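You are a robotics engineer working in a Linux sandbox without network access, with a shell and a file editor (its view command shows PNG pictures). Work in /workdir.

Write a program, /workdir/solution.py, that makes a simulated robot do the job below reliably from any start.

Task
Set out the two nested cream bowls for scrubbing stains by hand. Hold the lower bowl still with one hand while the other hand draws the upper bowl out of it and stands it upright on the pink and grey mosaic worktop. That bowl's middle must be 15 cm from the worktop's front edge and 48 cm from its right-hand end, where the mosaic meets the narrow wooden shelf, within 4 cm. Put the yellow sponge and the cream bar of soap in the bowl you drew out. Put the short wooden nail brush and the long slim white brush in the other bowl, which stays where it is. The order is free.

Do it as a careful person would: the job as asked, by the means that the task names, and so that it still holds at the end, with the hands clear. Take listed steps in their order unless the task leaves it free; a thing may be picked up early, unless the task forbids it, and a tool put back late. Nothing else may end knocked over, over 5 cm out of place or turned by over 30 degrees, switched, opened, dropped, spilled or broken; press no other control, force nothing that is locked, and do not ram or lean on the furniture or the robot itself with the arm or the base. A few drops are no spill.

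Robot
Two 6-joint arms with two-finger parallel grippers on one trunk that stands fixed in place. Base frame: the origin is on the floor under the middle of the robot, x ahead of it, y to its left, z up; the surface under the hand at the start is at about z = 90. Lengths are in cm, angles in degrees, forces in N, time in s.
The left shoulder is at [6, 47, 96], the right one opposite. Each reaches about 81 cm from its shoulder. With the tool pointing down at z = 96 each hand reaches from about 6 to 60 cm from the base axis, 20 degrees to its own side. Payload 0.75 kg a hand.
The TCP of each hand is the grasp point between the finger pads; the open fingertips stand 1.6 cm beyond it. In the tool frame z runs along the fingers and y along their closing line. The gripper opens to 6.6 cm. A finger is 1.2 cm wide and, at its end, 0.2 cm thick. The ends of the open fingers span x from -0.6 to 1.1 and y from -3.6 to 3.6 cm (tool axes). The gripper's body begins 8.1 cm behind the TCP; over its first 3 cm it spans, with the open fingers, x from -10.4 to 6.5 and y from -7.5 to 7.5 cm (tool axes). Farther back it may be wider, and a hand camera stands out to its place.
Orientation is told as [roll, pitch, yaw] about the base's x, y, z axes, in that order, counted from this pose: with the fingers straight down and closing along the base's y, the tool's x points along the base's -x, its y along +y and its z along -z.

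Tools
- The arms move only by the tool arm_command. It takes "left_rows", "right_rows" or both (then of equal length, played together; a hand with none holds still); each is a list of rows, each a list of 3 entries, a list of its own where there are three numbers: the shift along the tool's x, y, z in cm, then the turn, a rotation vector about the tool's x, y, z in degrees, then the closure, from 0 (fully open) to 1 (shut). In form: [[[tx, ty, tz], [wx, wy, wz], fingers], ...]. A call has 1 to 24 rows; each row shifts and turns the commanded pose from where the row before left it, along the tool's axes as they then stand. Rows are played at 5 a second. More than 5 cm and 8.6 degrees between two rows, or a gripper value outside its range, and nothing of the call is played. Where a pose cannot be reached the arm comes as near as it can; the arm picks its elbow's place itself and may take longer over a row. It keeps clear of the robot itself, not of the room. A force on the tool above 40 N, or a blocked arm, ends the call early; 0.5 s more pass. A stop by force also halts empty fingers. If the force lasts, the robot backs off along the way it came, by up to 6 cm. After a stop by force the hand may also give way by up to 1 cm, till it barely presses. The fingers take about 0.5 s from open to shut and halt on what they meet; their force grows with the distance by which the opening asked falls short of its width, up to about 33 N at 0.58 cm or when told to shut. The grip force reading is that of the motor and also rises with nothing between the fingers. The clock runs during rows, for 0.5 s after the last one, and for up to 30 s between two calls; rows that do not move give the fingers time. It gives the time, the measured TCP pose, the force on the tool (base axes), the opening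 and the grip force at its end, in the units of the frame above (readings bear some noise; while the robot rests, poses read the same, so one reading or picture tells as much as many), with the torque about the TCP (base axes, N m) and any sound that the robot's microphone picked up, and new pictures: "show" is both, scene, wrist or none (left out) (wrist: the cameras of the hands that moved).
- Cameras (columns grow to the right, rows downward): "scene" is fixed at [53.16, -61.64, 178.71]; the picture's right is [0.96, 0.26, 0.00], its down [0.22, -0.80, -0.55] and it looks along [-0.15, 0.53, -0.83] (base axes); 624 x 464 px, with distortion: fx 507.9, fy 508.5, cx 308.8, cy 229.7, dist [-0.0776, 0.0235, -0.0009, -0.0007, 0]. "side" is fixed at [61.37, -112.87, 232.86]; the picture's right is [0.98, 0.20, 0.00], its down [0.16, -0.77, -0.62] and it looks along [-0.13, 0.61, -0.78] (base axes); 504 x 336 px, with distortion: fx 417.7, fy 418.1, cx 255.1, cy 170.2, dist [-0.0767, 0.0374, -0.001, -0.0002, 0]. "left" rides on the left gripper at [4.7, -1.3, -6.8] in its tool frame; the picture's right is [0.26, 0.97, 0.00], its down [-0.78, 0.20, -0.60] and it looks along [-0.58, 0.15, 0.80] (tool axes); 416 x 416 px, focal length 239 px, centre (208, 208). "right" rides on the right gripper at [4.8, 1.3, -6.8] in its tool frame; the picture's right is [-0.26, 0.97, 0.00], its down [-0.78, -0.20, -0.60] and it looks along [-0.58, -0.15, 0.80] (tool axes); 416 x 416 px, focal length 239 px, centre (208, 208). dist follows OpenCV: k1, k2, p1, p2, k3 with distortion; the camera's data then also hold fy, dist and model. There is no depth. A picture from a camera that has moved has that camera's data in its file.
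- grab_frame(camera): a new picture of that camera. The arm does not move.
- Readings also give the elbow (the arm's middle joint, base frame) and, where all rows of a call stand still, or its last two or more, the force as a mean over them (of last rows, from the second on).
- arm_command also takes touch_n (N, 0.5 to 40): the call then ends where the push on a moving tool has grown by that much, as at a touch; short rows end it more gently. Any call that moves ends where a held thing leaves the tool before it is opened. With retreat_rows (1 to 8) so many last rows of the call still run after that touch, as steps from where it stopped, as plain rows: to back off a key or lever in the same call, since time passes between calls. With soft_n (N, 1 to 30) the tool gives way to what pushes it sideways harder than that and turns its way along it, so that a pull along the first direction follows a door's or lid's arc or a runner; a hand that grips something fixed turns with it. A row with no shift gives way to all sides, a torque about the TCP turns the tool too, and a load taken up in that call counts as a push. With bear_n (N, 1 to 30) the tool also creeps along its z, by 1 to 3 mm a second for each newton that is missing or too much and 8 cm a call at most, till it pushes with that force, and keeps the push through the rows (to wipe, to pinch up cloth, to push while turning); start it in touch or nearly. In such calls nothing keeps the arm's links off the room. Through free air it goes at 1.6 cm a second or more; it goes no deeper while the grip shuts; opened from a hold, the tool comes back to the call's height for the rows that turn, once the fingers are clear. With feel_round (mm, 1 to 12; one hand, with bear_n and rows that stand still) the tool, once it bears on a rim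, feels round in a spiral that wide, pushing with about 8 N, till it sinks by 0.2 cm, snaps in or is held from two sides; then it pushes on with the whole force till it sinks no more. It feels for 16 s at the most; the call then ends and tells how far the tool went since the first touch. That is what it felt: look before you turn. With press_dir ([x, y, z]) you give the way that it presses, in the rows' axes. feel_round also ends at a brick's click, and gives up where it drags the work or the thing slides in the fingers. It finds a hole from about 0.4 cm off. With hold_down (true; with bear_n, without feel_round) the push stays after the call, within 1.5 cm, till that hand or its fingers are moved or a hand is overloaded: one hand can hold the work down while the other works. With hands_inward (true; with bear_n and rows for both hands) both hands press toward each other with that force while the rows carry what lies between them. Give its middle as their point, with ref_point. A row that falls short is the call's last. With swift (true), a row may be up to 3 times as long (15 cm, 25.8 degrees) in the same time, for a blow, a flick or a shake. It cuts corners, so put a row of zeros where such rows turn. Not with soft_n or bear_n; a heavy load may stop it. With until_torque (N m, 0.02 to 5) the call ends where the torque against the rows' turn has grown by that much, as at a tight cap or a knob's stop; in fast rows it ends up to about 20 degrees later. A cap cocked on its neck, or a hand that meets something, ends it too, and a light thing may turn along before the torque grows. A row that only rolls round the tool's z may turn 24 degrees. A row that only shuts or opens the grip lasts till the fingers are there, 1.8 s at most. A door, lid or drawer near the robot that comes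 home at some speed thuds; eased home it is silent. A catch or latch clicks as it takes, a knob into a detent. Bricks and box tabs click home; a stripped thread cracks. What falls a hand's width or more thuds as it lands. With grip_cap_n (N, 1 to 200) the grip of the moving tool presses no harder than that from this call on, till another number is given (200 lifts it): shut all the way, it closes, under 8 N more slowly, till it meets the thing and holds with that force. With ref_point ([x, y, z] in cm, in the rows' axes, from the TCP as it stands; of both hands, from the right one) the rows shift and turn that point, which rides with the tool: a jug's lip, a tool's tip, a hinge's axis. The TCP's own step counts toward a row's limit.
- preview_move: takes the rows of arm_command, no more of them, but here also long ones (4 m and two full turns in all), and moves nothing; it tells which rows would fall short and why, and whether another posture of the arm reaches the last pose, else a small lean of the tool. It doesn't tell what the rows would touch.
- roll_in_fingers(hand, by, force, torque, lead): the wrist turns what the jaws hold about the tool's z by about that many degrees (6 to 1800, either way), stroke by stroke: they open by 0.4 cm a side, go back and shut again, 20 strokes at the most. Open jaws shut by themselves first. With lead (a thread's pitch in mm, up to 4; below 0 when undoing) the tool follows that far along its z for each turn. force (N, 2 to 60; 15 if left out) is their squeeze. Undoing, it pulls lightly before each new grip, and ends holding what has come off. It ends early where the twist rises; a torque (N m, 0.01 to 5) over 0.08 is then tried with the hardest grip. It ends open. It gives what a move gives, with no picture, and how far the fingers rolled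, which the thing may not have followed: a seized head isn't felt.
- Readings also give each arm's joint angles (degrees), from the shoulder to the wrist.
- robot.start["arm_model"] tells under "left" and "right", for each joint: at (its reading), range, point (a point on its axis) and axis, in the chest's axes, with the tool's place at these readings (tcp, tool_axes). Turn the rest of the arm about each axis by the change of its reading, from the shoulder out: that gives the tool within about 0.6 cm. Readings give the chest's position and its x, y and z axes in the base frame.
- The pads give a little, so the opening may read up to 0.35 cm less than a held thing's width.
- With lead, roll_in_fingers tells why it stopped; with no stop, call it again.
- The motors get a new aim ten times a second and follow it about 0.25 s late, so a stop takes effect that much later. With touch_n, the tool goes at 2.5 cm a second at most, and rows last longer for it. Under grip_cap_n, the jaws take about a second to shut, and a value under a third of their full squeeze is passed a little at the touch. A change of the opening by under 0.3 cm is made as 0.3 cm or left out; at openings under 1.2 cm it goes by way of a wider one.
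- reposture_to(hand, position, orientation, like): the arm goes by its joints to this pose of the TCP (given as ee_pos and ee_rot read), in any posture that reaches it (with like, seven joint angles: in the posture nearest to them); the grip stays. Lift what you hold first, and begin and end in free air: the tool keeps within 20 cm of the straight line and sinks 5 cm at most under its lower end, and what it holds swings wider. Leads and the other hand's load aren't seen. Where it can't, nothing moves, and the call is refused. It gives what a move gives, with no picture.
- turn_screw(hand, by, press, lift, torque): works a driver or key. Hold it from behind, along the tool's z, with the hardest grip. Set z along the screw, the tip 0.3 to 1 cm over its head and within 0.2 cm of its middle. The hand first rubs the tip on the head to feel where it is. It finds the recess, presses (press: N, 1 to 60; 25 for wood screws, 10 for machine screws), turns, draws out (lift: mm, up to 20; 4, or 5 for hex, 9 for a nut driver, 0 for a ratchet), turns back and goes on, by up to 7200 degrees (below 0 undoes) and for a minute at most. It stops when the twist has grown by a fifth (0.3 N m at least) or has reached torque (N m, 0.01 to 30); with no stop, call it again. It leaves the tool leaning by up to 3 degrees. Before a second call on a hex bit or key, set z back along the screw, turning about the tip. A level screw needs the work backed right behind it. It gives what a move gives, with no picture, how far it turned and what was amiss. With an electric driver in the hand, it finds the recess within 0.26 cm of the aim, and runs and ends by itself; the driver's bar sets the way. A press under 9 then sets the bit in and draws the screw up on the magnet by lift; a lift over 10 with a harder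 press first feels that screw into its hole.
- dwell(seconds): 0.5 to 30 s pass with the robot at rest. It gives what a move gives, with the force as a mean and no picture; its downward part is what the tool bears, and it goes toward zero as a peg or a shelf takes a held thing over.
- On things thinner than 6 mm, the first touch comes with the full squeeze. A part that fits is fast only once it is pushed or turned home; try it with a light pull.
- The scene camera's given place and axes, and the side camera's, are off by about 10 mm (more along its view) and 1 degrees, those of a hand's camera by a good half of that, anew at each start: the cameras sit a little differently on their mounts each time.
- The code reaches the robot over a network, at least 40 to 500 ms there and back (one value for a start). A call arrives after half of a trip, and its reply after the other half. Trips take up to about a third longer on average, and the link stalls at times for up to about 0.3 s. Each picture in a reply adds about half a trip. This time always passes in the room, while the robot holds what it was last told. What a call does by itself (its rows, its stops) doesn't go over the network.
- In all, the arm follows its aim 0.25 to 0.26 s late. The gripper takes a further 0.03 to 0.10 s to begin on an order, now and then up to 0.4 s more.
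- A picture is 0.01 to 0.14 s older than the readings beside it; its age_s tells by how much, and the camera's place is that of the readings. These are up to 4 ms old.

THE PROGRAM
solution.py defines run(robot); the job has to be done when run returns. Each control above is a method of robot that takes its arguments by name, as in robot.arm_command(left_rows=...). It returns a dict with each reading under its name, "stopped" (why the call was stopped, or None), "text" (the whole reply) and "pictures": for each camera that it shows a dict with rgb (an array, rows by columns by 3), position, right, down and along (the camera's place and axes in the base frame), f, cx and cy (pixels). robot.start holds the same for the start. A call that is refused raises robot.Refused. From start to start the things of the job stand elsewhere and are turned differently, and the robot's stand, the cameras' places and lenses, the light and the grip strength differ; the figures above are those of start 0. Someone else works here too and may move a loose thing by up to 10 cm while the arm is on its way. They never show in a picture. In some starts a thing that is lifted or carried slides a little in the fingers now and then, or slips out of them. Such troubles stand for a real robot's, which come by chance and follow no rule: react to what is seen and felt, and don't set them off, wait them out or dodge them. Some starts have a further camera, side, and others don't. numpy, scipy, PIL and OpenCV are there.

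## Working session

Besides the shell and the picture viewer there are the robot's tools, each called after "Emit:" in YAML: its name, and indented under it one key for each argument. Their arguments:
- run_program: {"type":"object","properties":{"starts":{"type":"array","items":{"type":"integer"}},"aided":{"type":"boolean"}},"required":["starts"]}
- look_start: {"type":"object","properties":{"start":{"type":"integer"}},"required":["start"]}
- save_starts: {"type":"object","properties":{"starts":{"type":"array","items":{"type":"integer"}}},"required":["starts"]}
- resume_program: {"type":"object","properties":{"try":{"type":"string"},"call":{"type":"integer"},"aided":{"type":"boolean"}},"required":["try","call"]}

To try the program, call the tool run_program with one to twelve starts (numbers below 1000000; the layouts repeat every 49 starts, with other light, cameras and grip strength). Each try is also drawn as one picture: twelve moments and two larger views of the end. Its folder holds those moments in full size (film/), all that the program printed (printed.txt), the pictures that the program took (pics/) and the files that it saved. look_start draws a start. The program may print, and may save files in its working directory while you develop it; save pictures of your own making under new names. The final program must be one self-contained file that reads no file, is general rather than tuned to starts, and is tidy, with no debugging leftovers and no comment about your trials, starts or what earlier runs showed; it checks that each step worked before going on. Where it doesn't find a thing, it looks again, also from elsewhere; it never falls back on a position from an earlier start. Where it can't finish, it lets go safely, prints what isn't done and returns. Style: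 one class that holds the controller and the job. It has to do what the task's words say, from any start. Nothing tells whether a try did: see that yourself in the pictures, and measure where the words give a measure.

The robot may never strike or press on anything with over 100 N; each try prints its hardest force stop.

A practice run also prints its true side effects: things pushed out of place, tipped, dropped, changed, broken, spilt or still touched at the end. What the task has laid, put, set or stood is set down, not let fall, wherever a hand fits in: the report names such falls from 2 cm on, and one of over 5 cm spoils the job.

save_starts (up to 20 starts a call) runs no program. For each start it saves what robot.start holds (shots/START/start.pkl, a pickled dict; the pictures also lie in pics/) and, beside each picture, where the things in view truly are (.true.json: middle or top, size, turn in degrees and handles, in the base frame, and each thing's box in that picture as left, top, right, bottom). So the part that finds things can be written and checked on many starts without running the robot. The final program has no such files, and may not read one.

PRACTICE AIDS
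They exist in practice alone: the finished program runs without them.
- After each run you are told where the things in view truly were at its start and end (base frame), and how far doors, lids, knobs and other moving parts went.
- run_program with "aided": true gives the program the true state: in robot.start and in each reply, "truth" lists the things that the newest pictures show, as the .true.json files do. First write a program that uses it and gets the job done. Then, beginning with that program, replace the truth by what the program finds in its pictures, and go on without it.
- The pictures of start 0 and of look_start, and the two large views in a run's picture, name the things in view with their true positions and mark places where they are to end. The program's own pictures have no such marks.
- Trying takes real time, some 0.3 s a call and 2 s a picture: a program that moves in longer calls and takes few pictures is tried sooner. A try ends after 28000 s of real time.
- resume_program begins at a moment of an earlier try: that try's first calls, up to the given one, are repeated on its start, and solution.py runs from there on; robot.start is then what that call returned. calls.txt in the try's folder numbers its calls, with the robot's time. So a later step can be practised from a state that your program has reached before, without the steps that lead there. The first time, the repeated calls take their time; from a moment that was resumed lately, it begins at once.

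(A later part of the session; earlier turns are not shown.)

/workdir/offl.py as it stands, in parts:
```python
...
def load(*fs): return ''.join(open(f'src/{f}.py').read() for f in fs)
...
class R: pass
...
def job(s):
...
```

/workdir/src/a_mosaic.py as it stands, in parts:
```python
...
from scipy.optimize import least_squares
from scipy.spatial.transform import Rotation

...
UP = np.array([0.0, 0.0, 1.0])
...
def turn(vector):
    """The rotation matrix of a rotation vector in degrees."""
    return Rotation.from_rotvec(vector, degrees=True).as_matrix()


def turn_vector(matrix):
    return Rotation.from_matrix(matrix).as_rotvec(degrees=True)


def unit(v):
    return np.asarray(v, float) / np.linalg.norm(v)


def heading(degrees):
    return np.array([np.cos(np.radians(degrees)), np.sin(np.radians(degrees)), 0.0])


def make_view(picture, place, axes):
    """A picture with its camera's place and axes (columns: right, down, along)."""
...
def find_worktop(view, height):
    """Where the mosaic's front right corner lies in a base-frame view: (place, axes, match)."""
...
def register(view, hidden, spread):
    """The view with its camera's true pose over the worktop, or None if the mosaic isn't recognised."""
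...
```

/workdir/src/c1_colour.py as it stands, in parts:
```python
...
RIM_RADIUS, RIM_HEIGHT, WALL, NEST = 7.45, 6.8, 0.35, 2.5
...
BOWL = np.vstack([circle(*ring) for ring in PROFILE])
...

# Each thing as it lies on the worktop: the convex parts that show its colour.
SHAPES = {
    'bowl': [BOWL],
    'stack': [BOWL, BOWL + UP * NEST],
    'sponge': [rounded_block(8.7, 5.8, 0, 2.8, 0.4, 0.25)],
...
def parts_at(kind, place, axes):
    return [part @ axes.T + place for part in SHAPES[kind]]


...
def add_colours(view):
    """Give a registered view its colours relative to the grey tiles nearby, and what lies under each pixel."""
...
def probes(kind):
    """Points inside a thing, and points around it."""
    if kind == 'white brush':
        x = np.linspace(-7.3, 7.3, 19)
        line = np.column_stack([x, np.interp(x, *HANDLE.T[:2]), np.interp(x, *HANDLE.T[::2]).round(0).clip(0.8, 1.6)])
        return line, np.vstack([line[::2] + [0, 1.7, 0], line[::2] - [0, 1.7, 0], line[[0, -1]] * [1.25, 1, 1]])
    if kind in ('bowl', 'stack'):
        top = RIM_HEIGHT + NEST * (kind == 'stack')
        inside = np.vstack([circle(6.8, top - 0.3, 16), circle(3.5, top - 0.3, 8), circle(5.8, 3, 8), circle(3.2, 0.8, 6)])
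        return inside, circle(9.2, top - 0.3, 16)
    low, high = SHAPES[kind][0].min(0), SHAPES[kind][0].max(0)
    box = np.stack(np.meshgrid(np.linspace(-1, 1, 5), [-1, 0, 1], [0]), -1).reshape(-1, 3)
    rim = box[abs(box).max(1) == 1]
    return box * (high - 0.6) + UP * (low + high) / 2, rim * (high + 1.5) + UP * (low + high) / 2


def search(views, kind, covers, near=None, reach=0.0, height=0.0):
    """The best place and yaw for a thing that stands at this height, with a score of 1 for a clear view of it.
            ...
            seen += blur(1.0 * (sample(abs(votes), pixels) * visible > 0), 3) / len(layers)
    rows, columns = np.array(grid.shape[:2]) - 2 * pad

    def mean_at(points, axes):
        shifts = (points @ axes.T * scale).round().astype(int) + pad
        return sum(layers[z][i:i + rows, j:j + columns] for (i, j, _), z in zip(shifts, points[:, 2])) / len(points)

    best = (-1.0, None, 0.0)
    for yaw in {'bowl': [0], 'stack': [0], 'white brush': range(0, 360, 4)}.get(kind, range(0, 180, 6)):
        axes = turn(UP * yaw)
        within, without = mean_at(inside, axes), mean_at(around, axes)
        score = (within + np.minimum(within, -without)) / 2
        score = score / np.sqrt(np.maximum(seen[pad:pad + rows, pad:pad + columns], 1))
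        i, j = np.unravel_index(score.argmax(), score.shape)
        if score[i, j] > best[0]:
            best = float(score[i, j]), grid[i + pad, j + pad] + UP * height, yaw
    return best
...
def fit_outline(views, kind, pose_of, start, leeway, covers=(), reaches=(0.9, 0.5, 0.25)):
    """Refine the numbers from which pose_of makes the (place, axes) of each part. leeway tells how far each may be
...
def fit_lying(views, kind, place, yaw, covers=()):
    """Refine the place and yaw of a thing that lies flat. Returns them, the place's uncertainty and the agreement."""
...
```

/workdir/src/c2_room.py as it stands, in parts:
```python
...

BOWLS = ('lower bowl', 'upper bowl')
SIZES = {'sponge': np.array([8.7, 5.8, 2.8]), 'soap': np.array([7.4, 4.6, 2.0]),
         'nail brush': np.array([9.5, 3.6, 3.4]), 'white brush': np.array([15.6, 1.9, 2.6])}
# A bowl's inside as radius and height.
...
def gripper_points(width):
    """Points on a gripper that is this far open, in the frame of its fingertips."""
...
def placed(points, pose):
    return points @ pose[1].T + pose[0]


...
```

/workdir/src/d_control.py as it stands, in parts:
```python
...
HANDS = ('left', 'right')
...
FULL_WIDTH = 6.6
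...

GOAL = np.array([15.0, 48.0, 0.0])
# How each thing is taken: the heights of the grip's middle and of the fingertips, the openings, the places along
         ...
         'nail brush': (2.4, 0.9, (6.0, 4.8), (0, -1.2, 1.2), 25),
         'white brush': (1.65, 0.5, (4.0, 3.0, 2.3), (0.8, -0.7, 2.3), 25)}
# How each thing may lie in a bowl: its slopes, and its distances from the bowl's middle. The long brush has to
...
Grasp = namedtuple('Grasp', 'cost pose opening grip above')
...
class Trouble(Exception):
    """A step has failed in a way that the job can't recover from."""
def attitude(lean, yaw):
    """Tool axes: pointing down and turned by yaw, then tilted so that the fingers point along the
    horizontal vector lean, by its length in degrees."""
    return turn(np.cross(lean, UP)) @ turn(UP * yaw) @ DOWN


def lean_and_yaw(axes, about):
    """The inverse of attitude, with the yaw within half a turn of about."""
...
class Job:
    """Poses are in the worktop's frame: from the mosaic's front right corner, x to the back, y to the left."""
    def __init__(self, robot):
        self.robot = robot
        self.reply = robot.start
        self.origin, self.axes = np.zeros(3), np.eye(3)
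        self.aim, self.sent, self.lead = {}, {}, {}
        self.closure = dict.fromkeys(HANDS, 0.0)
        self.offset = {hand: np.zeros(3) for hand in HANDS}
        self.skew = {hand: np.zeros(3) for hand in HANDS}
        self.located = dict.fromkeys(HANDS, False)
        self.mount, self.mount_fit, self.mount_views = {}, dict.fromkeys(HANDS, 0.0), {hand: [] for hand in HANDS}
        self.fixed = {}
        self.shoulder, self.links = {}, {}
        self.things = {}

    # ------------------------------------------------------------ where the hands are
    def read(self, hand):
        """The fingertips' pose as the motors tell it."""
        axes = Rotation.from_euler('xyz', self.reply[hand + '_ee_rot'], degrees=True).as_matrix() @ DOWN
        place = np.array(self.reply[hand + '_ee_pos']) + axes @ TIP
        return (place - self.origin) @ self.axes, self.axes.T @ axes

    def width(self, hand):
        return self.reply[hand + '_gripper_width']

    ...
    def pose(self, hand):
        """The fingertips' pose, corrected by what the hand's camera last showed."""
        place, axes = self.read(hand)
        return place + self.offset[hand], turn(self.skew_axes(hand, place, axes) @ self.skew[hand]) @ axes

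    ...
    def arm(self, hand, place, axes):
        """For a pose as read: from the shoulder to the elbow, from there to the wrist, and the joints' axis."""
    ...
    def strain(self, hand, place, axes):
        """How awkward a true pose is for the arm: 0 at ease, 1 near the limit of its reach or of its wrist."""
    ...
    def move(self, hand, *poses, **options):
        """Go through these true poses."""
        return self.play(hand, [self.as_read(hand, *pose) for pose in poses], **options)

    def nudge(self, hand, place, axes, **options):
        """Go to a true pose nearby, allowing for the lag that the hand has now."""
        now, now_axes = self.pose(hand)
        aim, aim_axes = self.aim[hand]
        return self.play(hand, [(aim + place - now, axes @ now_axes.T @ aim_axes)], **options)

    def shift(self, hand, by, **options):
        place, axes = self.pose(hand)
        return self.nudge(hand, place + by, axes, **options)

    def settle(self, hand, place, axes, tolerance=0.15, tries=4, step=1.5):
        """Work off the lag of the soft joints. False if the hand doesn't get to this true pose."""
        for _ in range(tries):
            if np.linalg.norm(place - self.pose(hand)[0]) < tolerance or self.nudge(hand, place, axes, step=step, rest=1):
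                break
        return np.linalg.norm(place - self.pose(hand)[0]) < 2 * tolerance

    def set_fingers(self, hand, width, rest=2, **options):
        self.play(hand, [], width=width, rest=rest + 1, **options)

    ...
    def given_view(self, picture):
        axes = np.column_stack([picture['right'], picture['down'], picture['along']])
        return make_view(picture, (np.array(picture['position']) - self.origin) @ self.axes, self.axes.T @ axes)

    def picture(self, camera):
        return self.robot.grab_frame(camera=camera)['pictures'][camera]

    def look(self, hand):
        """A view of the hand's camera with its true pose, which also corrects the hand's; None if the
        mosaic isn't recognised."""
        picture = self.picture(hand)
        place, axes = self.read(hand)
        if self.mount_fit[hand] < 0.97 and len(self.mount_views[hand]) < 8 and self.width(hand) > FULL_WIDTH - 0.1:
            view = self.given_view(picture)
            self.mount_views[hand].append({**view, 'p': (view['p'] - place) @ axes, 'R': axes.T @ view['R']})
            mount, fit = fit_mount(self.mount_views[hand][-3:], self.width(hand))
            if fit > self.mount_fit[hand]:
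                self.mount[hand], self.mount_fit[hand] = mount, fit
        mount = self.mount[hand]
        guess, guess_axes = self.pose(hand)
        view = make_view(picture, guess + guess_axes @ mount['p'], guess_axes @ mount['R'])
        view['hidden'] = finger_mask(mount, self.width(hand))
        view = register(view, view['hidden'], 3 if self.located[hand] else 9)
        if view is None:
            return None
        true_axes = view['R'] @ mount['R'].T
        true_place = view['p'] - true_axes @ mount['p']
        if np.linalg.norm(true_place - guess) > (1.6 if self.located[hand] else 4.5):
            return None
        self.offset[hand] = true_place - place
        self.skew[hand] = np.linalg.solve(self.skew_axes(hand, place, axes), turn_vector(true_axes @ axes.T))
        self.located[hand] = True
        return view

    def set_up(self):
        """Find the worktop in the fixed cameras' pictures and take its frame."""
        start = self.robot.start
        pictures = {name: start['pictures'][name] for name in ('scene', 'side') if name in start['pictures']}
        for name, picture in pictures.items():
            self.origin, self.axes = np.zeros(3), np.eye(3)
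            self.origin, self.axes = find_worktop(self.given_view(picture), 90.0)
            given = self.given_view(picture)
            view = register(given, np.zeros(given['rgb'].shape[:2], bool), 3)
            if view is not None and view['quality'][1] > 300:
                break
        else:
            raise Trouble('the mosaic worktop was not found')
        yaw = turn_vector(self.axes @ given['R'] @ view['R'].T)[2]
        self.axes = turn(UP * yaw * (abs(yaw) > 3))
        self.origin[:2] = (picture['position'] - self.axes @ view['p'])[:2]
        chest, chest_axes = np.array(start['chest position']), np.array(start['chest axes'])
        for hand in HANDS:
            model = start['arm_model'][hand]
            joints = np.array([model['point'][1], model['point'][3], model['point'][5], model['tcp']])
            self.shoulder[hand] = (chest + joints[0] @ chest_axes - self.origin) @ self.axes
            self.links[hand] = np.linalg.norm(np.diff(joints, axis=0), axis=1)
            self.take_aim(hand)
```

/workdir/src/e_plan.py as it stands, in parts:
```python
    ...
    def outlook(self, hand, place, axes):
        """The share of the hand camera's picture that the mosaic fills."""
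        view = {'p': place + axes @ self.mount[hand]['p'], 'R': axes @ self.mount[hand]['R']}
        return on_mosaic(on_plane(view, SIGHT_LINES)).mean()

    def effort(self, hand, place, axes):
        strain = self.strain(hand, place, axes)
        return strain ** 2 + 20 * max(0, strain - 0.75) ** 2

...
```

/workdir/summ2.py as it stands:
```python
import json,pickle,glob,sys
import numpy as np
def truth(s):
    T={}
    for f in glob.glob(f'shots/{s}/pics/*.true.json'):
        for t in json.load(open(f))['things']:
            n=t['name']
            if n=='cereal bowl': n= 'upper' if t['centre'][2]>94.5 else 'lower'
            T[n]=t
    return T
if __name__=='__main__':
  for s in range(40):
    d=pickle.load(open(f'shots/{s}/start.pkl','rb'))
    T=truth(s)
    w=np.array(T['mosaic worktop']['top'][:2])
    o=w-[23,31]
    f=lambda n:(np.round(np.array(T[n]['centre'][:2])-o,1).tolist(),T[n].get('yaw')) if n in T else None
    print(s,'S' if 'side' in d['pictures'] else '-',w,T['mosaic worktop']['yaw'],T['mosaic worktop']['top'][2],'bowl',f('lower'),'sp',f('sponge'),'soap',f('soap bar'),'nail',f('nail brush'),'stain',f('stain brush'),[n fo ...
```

```bash
cd /workdir && cat > src/d2_see.py <<'EOF'

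    # ------------------------------------------------------------ keeping track of the things

    def fixed_views(self):
        views = [make_view(self.picture(name), *pose) for name, pose in self.fixed.items()]
        return [add_colours({**view, 'hidden': np.zeros(view['rgb'].shape[:2], bool)}) for view in views]

    def covers(self, *without):
        return [part for name, pose in self.things.items() if name not in without for part in parts_at(name, *pose)]

    def recognise_stack(self, views, reach=None):
        """Update the nested bowls' places from these views. False if they don't show them."""
        covers = self.covers(*BOWLS)
        score, place, _ = search(views, 'stack', covers, reach and self.things['lower bowl'][0], reach)
        if score < 0.4:
            return False

        def pose_of(numbers):
            return [(np.r_[numbers[:2] + share * numbers[2:], 0], np.eye(3)) for share in (0, 1)]

        slid = (self.things['upper bowl'][0] - self.things['lower bowl'][0])[:2] if reach else [0, 0]
        numbers, _, share = fit_outline(views, 'stack', pose_of, [*place[:2], *slid], [1, 1, 0.15, 0.15], covers)
        if share > 0.4:
            (lower, axes), (upper, _) = pose_of(numbers)
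            self.things.update({'lower bowl': (lower, axes), 'upper bowl': (upper + NEST * UP, axes)})
        return share > 0.4

    def recognise(self, name, views, reach=None):
        """Update a thing's pose from these views, looking within reach of where it was or else everywhere.
        False if they don't show it."""
        if name in BOWLS and self.nested:
            return self.recognise_stack(views, reach)
        holder = self.holder.get(name)
        covers = self.covers(name, holder)
        was, was_axes = self.things.get(name, (None, np.eye(3)))
        score, place, yaw = search(views, name, covers, reach and was, reach, was[2] if holder else 0.0)
        if score < 0.4:
            return False
        place, yaw, _, share = fit_lying(views, name, place, yaw, covers)
        if share < 0.4:
            return False
        axes = turn(UP * yaw)
        if name != 'white brush' and axes[:, 0] @ was_axes[:, 0] < 0:
            axes = turn(UP * 180) @ axes
        self.things[name] = place, axes
        for content in self.holder:
            if self.holder[content] == name:
                self.things[content] = self.things[content][0] + place - was, self.things[content][1]
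        return True

    def look_from(self, hand, place, lean, yaw):
        """The hand's view from a pose that leans outward and is turned from the direction of the arm."""
        facing = self.facing(hand, place)
        self.move(hand, (np.array(place, float), attitude(heading(facing) * lean, facing + yaw)), width=FULL_WIDTH)
        view = self.look(hand)
        return [view] if view else []

    def find(self, name, views=()):
        """Look for a thing with the fixed cameras and the given views, then from the hands' lookouts as well."""
        views = list(views)
        if self.recognise(name, views + self.fixed_views(), 12 if name in self.things else None):
            return
        for lookouts in zip(*LOOKOUTS.values()):
            for hand, lookout in zip(HANDS, lookouts):
                if not self.load[hand]:
                    views += self.look_from(hand, *lookout)
            if self.recognise(name, views + self.fixed_views()):
                return
        raise Trouble(f'the {name} was not found')

    def survey(self):
        """Learn where the hands truly are, and find all the things."""
        views = []
        for hand in HANDS:
            seen = []
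            for lookout in LOOKOUTS[hand]:
                if len(seen) < 2 or self.mount_fit[hand] < 0.8:
                    seen += self.look_from(hand, *lookout)
            if not seen:
                raise Trouble(f"the {hand} hand's camera doesn't show the worktop")
            views += seen
        views += self.fixed_views()
        for name in ('lower bowl', *SIZES):
            if not self.recognise(name, views):
                self.find(name)
EOF
cat > src/f_draw.py <<'EOF'

    # ------------------------------------------------------------ the bowls

    def rim_grasps(self, goal):
        """Ways for the left hand to take the upper bowl by its wall and stand it at the goal."""
        bowl = self.things['upper bowl'][0]
        facing = self.facing('left', bowl)
        for side, tilt, sweep, flip in product(range(-60, 61, 10), (14, 18, 22), range(-36, 37, 12), (-90, 90)):
            out = heading(facing + 180 + side)
            axes = attitude(-out * tilt, facing + 180 + side + flip) @ turn([0, sweep, 0])
            tip = 7.2 * out + 5.9 * UP + axes[:, 2] * (0.95 - 0.5 * abs(axes[2, 0])) / -axes[2, 2]
            cost = (sweep / 25) ** 2 + ((tilt - 14) / 6) ** 2 + self.effort('left', bowl + tip, axes)
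            if cost < 8:
                cost += self.effort('left', bowl + tip + 6 * UP, axes) + self.effort('left', goal + tip + 9 * UP, axes)
                cost += 8 * max(0, 0.6 - self.outlook('left', bowl + tip, axes))
                yield Grasp(cost, (bowl + tip, axes), 2.6, (tip, axes), (bowl + tip - 5 * axes[:, 2], axes))

    def holds(self):
        """Ways for the right hand to hold the lower bowl's rim: their cost, the outward direction and the tool's axes."""
        bowl = self.things['lower bowl'][0]
        for azimuth, flip in product(range(-170, -49, 10), (-90, 90)):
            out = heading(azimuth)
            axes = attitude(-out * HOLD_TILT, azimuth + flip)
            place = bowl + RIM_RADIUS * out + RIM_HEIGHT * UP
            cost = self.effort('right', place, axes) + self.effort('right', place - 5 * axes[:, 2], axes)
            yield cost + 8 * max(0, 0.6 - self.outlook('right', place, axes)), out, axes

    def choose_draw(self, goal):
        """The left hand's grasp and the right hand's hold, as far apart as is comfortable."""
        options = []
        for grasp in sorted(self.rim_grasps(goal), key=lambda grasp: grasp.cost)[:25]:
            left = cKDTree(placed(gripper_points(grasp.opening), grasp.pose))
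            for cost, out, axes in sorted(self.holds(), key=lambda hold: hold[0])[:8]:
                place = self.things['lower bowl'][0] + RIM_RADIUS * out + RIM_HEIGHT * UP
                gap = left.query(placed(gripper_points(2.0), (place, axes))[::3])[0].min()
                cost += grasp.cost + 2 * (1 + out @ unit(grasp.grip[0] * [1, 1, 0])) + max(0, 7 - gap) ** 2 / 2
                options.append((cost, grasp, out, axes))
        if not options:
            raise Trouble('the bowls are out of reach')
        return min(options, key=lambda option: option[0])[1:]
EOF
python - <<'EOF'
s=open('/workdir/src/a_mosaic.py').read()
s=s.replace("from scipy.spatial.transform","from scipy.spatial import cKDTree\nfrom scipy.spatial.transform"); open('/workdir/src/a_mosaic.py','w').write(s)
s=open('/workdir/src/d_control.py').read()
s=s.replace("GOAL = np","""# Where the hands look from: the fingertips' place, the outward lean and the yaw from the arm's direction.
LOOKOUTS = {'left': [((8, 58, 21), 0, 0), ((7, 60, 19), -15, 30), ((18, 62, 18), 5, -60), ((12, 42, 21), 0, 40)],
            'right': [((9, 8, 21), 0, 0), ((2, 8, 19), -15, -15), ((18, 4, 18), 0, 50), ((10, 26, 21), 0, -50)]}
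HOLD_TILT = 42
GOAL = np""")
s=s.replace("        self.things = {}\n","        self.things, self.holder, self.nested = {}, {}, True\n        self.load = dict.fromkeys(HANDS)\n")
open('/workdir/src/d_control.py','w').write(s)
s=open('/workdir/src/c1_colour.py').read()
s=s.replace("    'bowl': [BOWL],\n","    'lower bowl': [BOWL],\n    'upper bowl': [BOWL],\n").replace("if kind in ('bowl', 'stack'):","if kind in ROUND:").replace("{'bowl': [0], 'stack': [0], 'white brush': range(0, 360, 4)}.get(kind, range(0, 180, 6))","[0] if kind in ROUND else range(0, 360, 4) if kind == 'white brush' else range(0, 180, 6)")
s=s.replace("# Each thing as it lies","BOWLS = ('lower bowl', 'upper bowl')\nROUND = (*BOWLS, 'stack')\n# Each thing as it lies")
open('/workdir/src/c1_colour.py','w').write(s)
s=open('/workdir/src/c2_room.py').read().replace("BOWLS = ('lower bowl', 'upper bowl')\n","");open('/workdir/src/c2_room.py','w').write(s)
EOF
cat > plan2.py <<'EOF'
from offl import *
seen=set()
for s in range(40):
    j=job(s); b=j.things['lower bowl'][0]; k=(tuple(j.origin),round(b[0]/1.5))
    if k in seen: continue
    seen.add(k); t=time.time(); g,out,A=j.choose_draw(GOAL)
    az=lambda v:np.degrees(np.arctan2(v[1],v[0]))
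    o=unit(g.grip[0]*[1,1,0]); R=g.pose[1]; pl=b+RIM_RADIUS*out+RIM_HEIGHT*UP
    gap=cKDTree(placed(gripper_points(g.opening),g.pose)).query(placed(gripper_points(2.0),(pl,A)))[0].min()
    print(s,'dist %.0f %.0f'%tuple(np.linalg.norm((b-j.shoulder[h])[:2]) for h in HANDS),'L cost %.1f az %.0f tilt %.0f sweep %.0f yaw %.0f st %.2f %.2f'%(g.cost,az(o),np.degrees(np.arcsin(abs(R[2,1]))),np.degrees(np.arcsin(R[2,0])),lean_and_yaw(R,j.facing('left',b))[1]-j.facing('left',b),j.strain('left',*g.pose),j.strain('left',g.pose[0]+6*UP,R)),'R az %.0f yaw %.0f st %.2f out %.2f'%(az(out),lean_and_yaw(A,j.facing('right',b))[1]-j.facing('right',b),j.strain('right',pl,A),j.outlook('right',pl,A)),'gap %.1f t %.1f'%(gap,time.time()-t))
EOF
python plan2.py
```

```text
0 dist 62 52 L cost 0.1 az 121 tilt 14 sweep 0 yaw -90 st 0.00 0.38 R az -60 yaw -22 st 0.00 out 0.90 gap 10.3 t 0.5
1 dist 66 48 L cost 1.4 az 86 tilt 14 sweep 23 yaw -117 st 0.07 0.69 R az -90 yaw -48 st 0.00 out 0.90 gap 10.3 t 0.4
2 dist 61 59 L cost 0.0 az 118 tilt 14 sweep 0 yaw -100 st 0.00 0.18 R az -70 yaw -31 st 0.00 out 0.90 gap 9.5 t 0.4
4 dist 68 51 L cost 2.4 az 68 tilt 14 sweep -35 yaw 45 st 0.00 0.54 R az -110 yaw -65 st 0.00 out 0.93 gap 10.0 t 0.4
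5 dist 60 58 L cost 0.0 az 117 tilt 14 sweep 0 yaw 80 st 0.00 0.05 R az -70 yaw -32 st 0.00 out 0.90 gap 9.7 t 0.4
6 dist 66 57 L cost 1.4 az 94 tilt 14 sweep 23 yaw -117 st 0.07 0.68 R az -90 yaw -46 st 0.00 out 0.90 gap 9.4 t 0.4
7 dist 64 54 L cost 0.7 az 102 tilt 14 sweep 12 yaw -109 st 0.00 0.63 R az -80 yaw -39 st 0.00 out 0.90 gap 9.8 t 0.4
11 dist 61 51 L cost 0.1 az 120 tilt 14 sweep 0 yaw 90 st 0.00 0.32 R az -60 yaw -23 st 0.00 out 0.90 gap 10.4 t 0.4
14 dist 60 66 L cost 0.1 az 115 tilt 14 sweep -0 yaw 70 st 0.00 0.30 R az -90 yaw -50 st 0.00 out 0.90 gap 7.7 t 0.4
15 dist 65 56 L cost 1.1 az 104 tilt 18 sweep 11 yaw -108 st 0.00 0.65 R az -80 yaw -37 st 0.00 out 0.90 gap 10.1 t 0.4
16 dist 65 55 L cost 1.0 az 104 tilt 18 sweep 11 yaw -108 st 0.00 0.51 R az -80 yaw -38 st 0.00 out 0.90 gap 10.2 t 0.4
17 dist 63 54 L cost 0.5 az 102 tilt 14 sweep 12 yaw -109 st 0.00 0.54 R az -80 yaw -40 st 0.00 out 0.90 gap 9.9 t 0.5
18 dist 58 56 L cost 0.0 az 104 tilt 14 sweep -0 yaw 70 st 0.00 0.00 R az -80 yaw -45 st 0.00 out 0.90 gap 10.0 t 0.5
21 dist 62 53 L cost 0.3 az 122 tilt 14 sweep 0 yaw -90 st 0.00 0.52 R az -60 yaw -21 st 0.00 out 0.90 gap 10.2 t 0.4
26 dist 58 57 L cost 0.0 az 105 tilt 14 sweep -0 yaw 70 st 0.00 0.00 R az -80 yaw -44 st 0.00 out 0.90 gap 9.9 t 0.5
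28 dist 69 52 L cost 2.6 az 79 tilt 14 sweep 35 yaw -125 st 0.08 0.65 R az -100 yaw -53 st 0.00 out 0.93 gap 9.8 t 0.4
32 dist 57 55 L cost 0.0 az 123 tilt 14 sweep 0 yaw 90 st 0.00 0.00 R az -60 yaw -26 st 0.00 out 0.87 gap 10.1 t 0.4
36 dist 67 49 L cost 1.5 az 87 tilt 14 sweep 23 yaw -117 st 0.13 0.75 R az -90 yaw -48 st 0.00 out 0.90 gap 10.2 t 0.4
39 dist 62 61 L cost 0.4 az 108 tilt 14 sweep 12 yaw -109 st 0.00 0.32 R az -80 yaw -39 st 0.00 out 0.90 gap 9.1 t 0.4
```

```bash
cd /workdir && python - <<'EOF'
s=open('src/d_control.py').read()
s=s.replace("""        self.located[hand] = True
        return view
""","""        self.located[hand] = True
        return add_colours(view)
""")
a=s.index("    def set_up(self):"); b=s.index("        chest, chest_axes =")
s=s[:a]+'''    def set_up(self):
        """Find the worktop in the fixed cameras' pictures and take its frame."""
        start = self.robot.start
        for name in ('scene', 'side'):
            if name not in start['pictures']:
                continue
            picture = start['pictures'][name]
            if not self.fixed:
                self.origin, self.axes = np.zeros(3), np.eye(3)
                self.origin, self.axes = find_worktop(self.given_view(picture), 90.0)
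            given = self.given_view(picture)
            view = register(given, np.zeros(given['rgb'].shape[:2], bool), 3)
            if view is None or view['quality'][1] < 200:
                continue
            if not self.fixed:
                yaw = turn_vector(self.axes @ given['R'] @ view['R'].T)[2]
                self.axes = turn(UP * yaw * (abs(yaw) > 3))
                self.origin[:2] = (picture['position'] - self.axes @ view['p'])[:2]
            self.fixed[name] = view['p'], view['R']
        if not self.fixed:
            raise Trouble('the mosaic worktop was not found')
'''+s[b:]
a=s.index("    def settle("); b=s.index("    def set_fingers")
s=s[:a]+'''    def lag(self, hand):
        return self.read(hand)[0] - self.aim[hand][0]

    def settle(self, hand, place, axes, tolerance=0.15, step=1.5):
        """Go to a true pose and work off the lag of the soft joints. False if something is in the way."""
        errors = [np.linalg.norm(place - self.pose(hand)[0])]
        while errors[-1] > tolerance and len(errors) < 6:
            if self.nudge(hand, place, axes, step=step, rest=1):
                return False
            errors.append(np.linalg.norm(place - self.pose(hand)[0]))
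            if len(errors) > 2 and errors[-1] > max(0.5, 0.7 * errors[-2]):
                return False
        return errors[-1] < max(0.4, tolerance)

'''+s[b:]
open('src/d_control.py','w').write(s)
EOF
cat >> src/f_draw.py <<'EOF'

    def at_rim(self, hold, radius, height):
        """The right hand's pose with its inner fingertip this far from the lower bowl's middle, at this height."""
        out, axes = hold
        across = axes[:, 1] * np.sign(axes[:, 1] @ out)
        return self.things['lower bowl'][0] + radius * out + height * UP + across * self.width('right') / 2, axes

    def inner_tip(self, hold):
        """The radius and the height of the right hand's inner fingertip."""
        place, axes = self.pose('right')
        tip = place - self.at_rim((hold[0], axes), 0, 0)[0]
        return tip @ hold[0], tip[2]

    def watch_stack(self, hand):
        """Look at the nested bowls with a hand's camera. False if they aren't where they were."""
        was = self.things['lower bowl'][0]
        view = self.look(hand)
        if view is None or not self.recognise_stack([view], 12):
            self.find('lower bowl', [view] if view else [])
        return np.linalg.norm(self.things['lower bowl'][0] - was) < 1.2

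    def slide_upper_bowl(self, hold):
        """Slide the upper bowl aside in its play, which uncovers the lower bowl's rim."""
        self.settle('right', *self.at_rim(hold, 7.9, 7.55))
        self.settle('right', *self.at_rim(hold, 6.7, 7.45), 0.08, step=0.4)
        self.things['upper bowl'] = self.things['lower bowl'][0] + NEST * UP - 0.4 * hold[0], np.eye(3)
        self.settle('right', *self.at_rim(hold, 7.35, 7.35), 0.1)

    def on_rim(self, hold):
        return 6.62 < self.inner_tip(hold)[1] < 6.9

    def press_on_rim(self, hold):
        """Rest the right hand's inner fingertip on the lower bowl's rim, which is felt by its height."""
        radius = 7.33
        for _ in range(5):
            self.settle('right', *self.at_rim(hold, radius, 7.3), 0.06)
            for height in (7.0, 6.8, 6.6, 6.45):
                self.nudge('right', *self.at_rim(hold, radius, height), rest=1)
                if self.inner_tip(hold)[1] > height + 0.17 and height < 6.7:
                    break
            if self.on_rim(hold):
                return True
            reached, height = self.inner_tip(hold)
            radius = reached + (0.17 if height > RIM_HEIGHT else -0.22)
            self.shift('right', UP * (7.6 - height))
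        return False

    def carried_pose(self, hand, grip):
        """The pose of a thing in whose frame the hand has the pose grip."""
        place, axes = self.pose(hand)
        axes = axes @ grip[1].T
        return place - axes @ grip[0], axes

    def measure_held_bowl(self, grip, views):
        """Update both bowls from the views; the upper one may have swung about the left hand's fingertips."""
        pivot, (place, axes) = self.pose('left')[0], self.carried_pose('left', grip)

        def pose_of(numbers):
            swing = turn([*numbers[2:4], 0])
            return [(np.r_[numbers[:2], 0], np.eye(3)),
                    (pivot + numbers[4:] + swing @ (place - pivot) - swing @ axes @ UP * NEST, swing @ axes)]

        numbers, _, share = fit_outline(views, 'stack', pose_of, [*self.things['lower bowl'][0][:2], 0, 0, 0, 0, 0],
                                        [0.3, 0.3, 5, 5, 0.2, 0.2, 0.2], self.covers(*BOWLS), (1.4, 0.9, 0.5, 0.25))
        lower, (upper, axes) = pose_of(numbers)
        self.things.update({'lower bowl': lower, 'upper bowl': (upper + axes @ UP * NEST, axes)})
        return share
EOF
cat > src/x_dev.py <<'EOF'


import pickle
np.set_printoptions(precision=2,suppress=True,linewidth=220)
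class Tap:
    """Development only: records every reply."""
    def __init__(s,robot): s.r=robot; s.start=robot.start; s.Refused=robot.Refused; s.log=[('start',{},robot.start)]
    def __getattr__(s,n):
        def f(**k):
            r=getattr(s.r,n)(**k); s.log.append((n,k,r)); return r
        return f
TN={'sponge':('sponge',90),'soap':('soap bar',90),'nail brush':('nail brush',0),'white brush':('stain brush',90)}
def truth(j):
    T=getattr(j,'T',{}); j.T=T
    for _,_,r in j.robot.log[getattr(j,'Tn',0):]:
        L=r.get('truth',[])
        for t in L:
            if t['name']=='mosaic worktop' and 'o' not in T: T['o']=np.array([t['top'][0]-26,t['top'][1]-34,90])
        B=[t for t in L if t['name']=='cereal bowl']
        for t in B: T['lower bowl' if (t['centre']-T['o'])[2]<3.9 and (t['centre']-T['o'])[1]<41 else 'upper bowl']=(t['centre']-T['o'],0,t['tilt'])
        for n,(tn,dy) in TN.items():
            for t in L:
                if t['name']==tn: T[n]=(t['centre']-T['o'],t.get('yaw',0)+dy,t.get('tilt',0))
    j.Tn=len(j.robot.log); return T
def mid(j,n):
    p,A=j.things[n]; return p+A[:,2]*(3.4 if n in BOWLS else SIZES[n][2]/2)
def cmp(j,n):
    T=truth(j)
    if n not in T or n not in j.things: return '%s %s'%(n,j.things[n][0] if n in j.things else None)
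    c,y,t=T[n]; A=j.things[n][1]; per=360 if n=='white brush' else 180
    if n in BOWLS: return '%s true %s t%d err %s lean %s'%(n[:5],c,t,mid(j,n)-c,np.degrees(A[:2,2]).round(1))
    return '%s true %s t%d err %s %.0f'%(n,c,t,(mid(j,n)-c)@turn(UP*y),(np.degrees(np.arctan2(A[1,0],A[0,0]))-y+per/2)%per-per/2)
def say(j,*a): print(len(j.robot.log)-1,'%.0fs'%j.reply['clock'],*a)
def hand(j,h): return '%s tip %s lag %s w %.2f %.0fN'%(h[0],j.pose(h)[0],j.lag(h),j.width(h),j.reply[h+'_grasp_force'])
EOF
cat > src/x_exp7.py <<'EOF'
def run(robot):
    j=Job(Tap(robot))
    try: go(j)
    finally: pickle.dump(j.robot.log,open('log.pkl','wb')); print('-'*1500)
def go(j):
    j.set_up(); j.survey()
    for n in j.things: say(j,cmp(j,n))
    g,*hold=j.choose_draw(GOAL); out=hold[0]
    def tell(tag): say(j,tag,'r z',np.array(j.inner_tip(hold)),'lag',j.lag('right'),'w %.2f'%j.width('right'),'|',hand(j,'left'),'\n      ',cmp(j,'lower bowl'),cmp(j,'upper bowl'))
    say(j,'out',out,'grip',g.grip[0],np.degrees(np.arcsin(g.grip[1][2])))
    j.move('left',(g.above[0]+UP*2,g.above[1]),width=g.opening); j.watch_stack('left'); tell('left above')
    j.set_fingers('right',1.7,rest=0)
    j.move('right',j.at_rim(hold,11,12)); j.settle('right',*j.at_rim(hold,8.8,8.4),0.3); j.watch_stack('right'); tell('right near')
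    j.slide_upper_bowl(hold); j.watch_stack('right'); tell('slid')
    ok=j.press_on_rim(hold); j.look('right'); tell('press %s'%ok)
    at=lambda back:(placed(g.grip[0],j.things['upper bowl'])-back*g.grip[1][:,2],g.grip[1])
    j.settle('left',*at(3),0.3); j.watch_stack('left'); tell('left near')
    j.settle('left',*at(2.6),0.12); j.settle('left',*at(0),0.1); tell('left down')
    j.set_fingers('left',0,rest=4,grip_cap_n=200); v=j.look('right'); sh=j.measure_held_bowl(g.grip,[v]); tell('closed %.2f'%sh)
    if not j.on_rim(hold): ok=j.press_on_rim(hold); tell('press again %s'%ok)
    pivot=j.things['lower bowl'][0]-7.3*out+RIM_HEIGHT*UP
    for k in range(5):
        p,A=j.pose('left'); S=turn(np.cross(out,UP)*3)
        j.nudge('left',pivot+S@(p-pivot)+UP*.2-out*.08,S@A,step=.4,rest=1)
        v=j.look('right'); sh=j.measure_held_bowl(g.grip,[v]); f=placed(7.55*out+4.3*UP,j.things['upper bowl'])-j.things['lower bowl'][0]; tell('ease %.2f flange %.2f %.2f'%(sh,f@out,f[2]))
        if f[2]>8.3: break
    j.shift('right',UP*.55); tell('up')
    j.nudge('right',*j.at_rim(hold,6.45,7.0),step=.5)
    j.settle('right',*j.at_rim(hold,6.37,6.55),0.15); j.look('right'); tell('dive')
    j.set_fingers('right',0,rest=4,grip_cap_n=8); v=j.look('right'); j.measure_held_bowl(g.grip,[v]); tell('pinch')
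    for k in range(3):
        j.shift('left',UP*1.7-out*.2,step=.6); v=j.look('right'); sh=j.measure_held_bowl(g.grip,[v]); tell('draw %.2f'%sh)
    sh=j.measure_held_bowl(g.grip,[v,j.look('left')]+j.fixed_views()); tell('all views %.2f'%sh)
EOF
cat > mk.sh <<'EOF'
cd /workdir/src; cat a_mosaic.py b_fingers.py c1_colour.py c2_room.py d_control.py d2_see.py e_plan.py f_draw.py $(ls g_job.py 2>/dev/null) "$@" > ../solution.py
EOF
sh mk.sh x_dev.py x_exp7.py; python -c "import solution"
```

```text
(no output)
```

Emit:
run_program:
  starts: [0,4]
  aided: true

```text
start 0: the program ran to its end; ended at 86 s after 77 calls; force stops 0; side effects: cereal bowl is still touched; cereal bowl is still touched; picture: runs/012_start0/film.png
truly, at the start (base frame, cm): cereal bowl middle [37.7, -6.0, 93.4], turned -90.0 degrees; cereal bowl middle [37.7, -6.0, 95.9], turned -108.0 degrees; mosaic worktop top [49.0, -1.0, 90.0], turned -90.0 degrees; nail brush middle [38.6, -30.1, 91.7], turned 24.0 degrees; stain brush middle [47.8, -24.6, 91.3], turned 177.0 degrees; sponge middle [51.0, 11.5, 91.4]; soap bar middle [34.7, 30.9, 91.0], turned 67.0 degrees; tap spout middle [70.5, 54.1, 114.8], turned to 0.0 degrees (shut 0.0, open 40.0)
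truly, at the end (base frame, cm): cereal bowl middle [37.5, -5.7, 93.4], turned -90.0 degrees; cereal bowl middle [36.7, -5.0, 101.7], turned -110.0 degrees; mosaic worktop top [49.0, -1.0, 90.0], turned -90.0 degrees; nail brush middle [38.6, -30.1, 91.7], turned 24.0 degrees; stain brush middle [47.8, -24.6, 91.3], turned 177.0 degrees; sponge middle [51.0, 11.5, 91.4]; soap bar middle [34.7, 30.9, 91.0], turned 67.0 degrees; soap box lid middle [65.5, -46.2, 90.4], turned -90.0 degrees
truly, parts that move: tap spout turns from 0 (shut) to 40 (open) degrees: 0 at the start, 0 to 0 on the way, 0 at the end
2  -2.5 ] w 0.97 33N 
       lower true [14.5 29.4  3.4] t0 err [-0.08 -0.12 -0.  ] lean [0. 0.] upper true [13.8 29.8  8.2] t7 err [ 0.18 -0.24 -0.19] lean [-4.9  9.1]
72 82s draw 0.18 r z [6.64 6.4 ] lag [-0.29  0.09 -0.56] w 0.59 | l tip [10.32 35.88  9.86] lag [-0.07  0.17 -2.61] w 0.97 33N 
       lower true [14.5 29.4  3.4] t0 err [-0.09 -0.12 -0.  ] lean [0. 0.] upper true [13.7 29.9  9.8] t7 err [ 0.16 -0.21 -0.21] lean [-4.8  9.2]
74 84s draw 0.13 r z [6.68 6.42] lag [-0.29  0.07 -0.55] w 0.59 | l tip [10.28 35.98 11.56] lag [-0.01  0.1  -2.61] w 0.97 33N 
       lower true [14.5 29.4  3.4] t0 err [-0.11 -0.15 -0.  ] lean [0. 0.] upper true [13.6 30.  11.5] t7 err [ 0.21 -0.21 -0.21] lean [-4.8  9.2]
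77 84s all views 0.70 r z [6.66 6.42] lag [-0.29  0.07 -0.55] w 0.59 | l tip [10.23 35.99 11.72] lag [-0.01  0.1  -2.61] w 0.97 33N 
       lower true [14.5 29.3  3.4] t0 err [-0.01 -0.01 -0.  ] lean [0. 0.] upper true [13.7 30.  11.6] t7 err [-0.09  0.2   0.07] lean [-4.3 10.1]
------------------------------------------------------------------------------------------------------------------------------------------------------------------------------------------------------------------------------------------------------------------------------------------------------------------------------------------------------------------------------------------------------------------------------------------------------------------------------------------------------------------------------------------------------------------------------------------------------------------------------------------------------------------------------------------------------------------------------------------------------------------------------------------------------------------------------------------------------------------------------------------------------------------------------------------------------------------------------------------------------------------------------------------------------------------------------------------------------------------------------------------------------------------------------------------------------------------------------------------------------------------------------------------------------------------------------------------------------------------------------------------------------------------------------------------------------------------------------------------------------------------------------------------------------------

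start 4: the program crashed; ended at 110 s after 85 calls; force stops 0; side effects: cereal bowl is still touched; cereal bowl is still touched; picture: runs/012_start4/film.png
truly, at the start (base frame, cm): cereal bowl middle [42.4, -11.0, 93.4], turned -90.0 degrees; cereal bowl middle [42.4, -11.0, 95.9], turned -108.0 degrees; mosaic worktop top [54.0, -6.0, 90.0], turned -90.0 degrees; nail brush middle [58.6, -17.5, 91.7], turned -134.0 degrees; stain brush middle [49.3, -35.0, 91.3], turned -109.0 degrees; sponge middle [56.0, 6.5, 91.4]; soap bar middle [47.1, 24.2, 91.0], turned 59.0 degrees
truly, at the end (base frame, cm): cereal bowl middle [41.8, -10.4, 94.2], turned -92.0 degrees; cereal bowl middle [41.7, -9.8, 101.0], turned -112.0 degrees; mosaic worktop top [54.0, -6.0, 90.0], turned -90.0 degrees; nail brush middle [58.6, -17.5, 91.7], turned -134.0 degrees; stain brush middle [49.3, -35.0, 91.3], turned -109.0 degrees; sponge middle [56.0, 6.5, 91.4]; soap bar middle [47.1, 24.2, 91.0], turned 59.0 degrees; soap box lid middle [70.5, -51.2, 90.4], turned -90.0 degrees
--------------------------------------------------------------------------------------------------------------------------------------------------------------------------------------------------------------------------------------------------------------------------------------------------------------------------------------------------------------------------------------------------------------------------------------------------------------------------------------------------------------------------------------------------------------------------------------------------------------------------------------------------------------------------------------------------------------------------------------------------------------------------------------------------------------------------------------------------------------------------------------------------------------------------------------------------------------------------------------------------------------------------------------------------------------------------------------------------------------------------------------------------------------------------------------------------------------------------------------------------
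Traceback (most recent call last):
  File "solution.py", line 1305, in run
    try: go(j)
         ~~^^^
  File "solution.py", line 1335, in go
    sh=j.measure_held_bowl(g.grip,[v,j.look('left')]+j.fixed_views()); tell('all views %.2f'%sh)
  File "solution.py", line 1264, in measure_held_bowl
    numbers, _, share = fit_outline(views, 'stack', pose_of, [*self.things['lower bowl'][0][:2], 0, 0, 0, 0, 0],
                        ~~~~~~~~~~~^^^^^^^^^^^^^^^^^^^^^^^^^^^^^^^^^^^^^^^^^^^^^^^^^^^^^^^^^^^^^^^^^^^^^^^^^^^^^
  File "solution.py", line 582, in fit_outline
    covered = [silhouette(view, covers, 2) for view in views]
               ~~~~~~~~~~^^^^^^^^^^^^^^^^^
  File "solution.py", line 405, in silhouette
    mask = np.zeros(view['rgb'].shape[:2], np.uint8)
                    ~~~~^^^^^^^
TypeError: 'NoneType' object is not subscriptable
```

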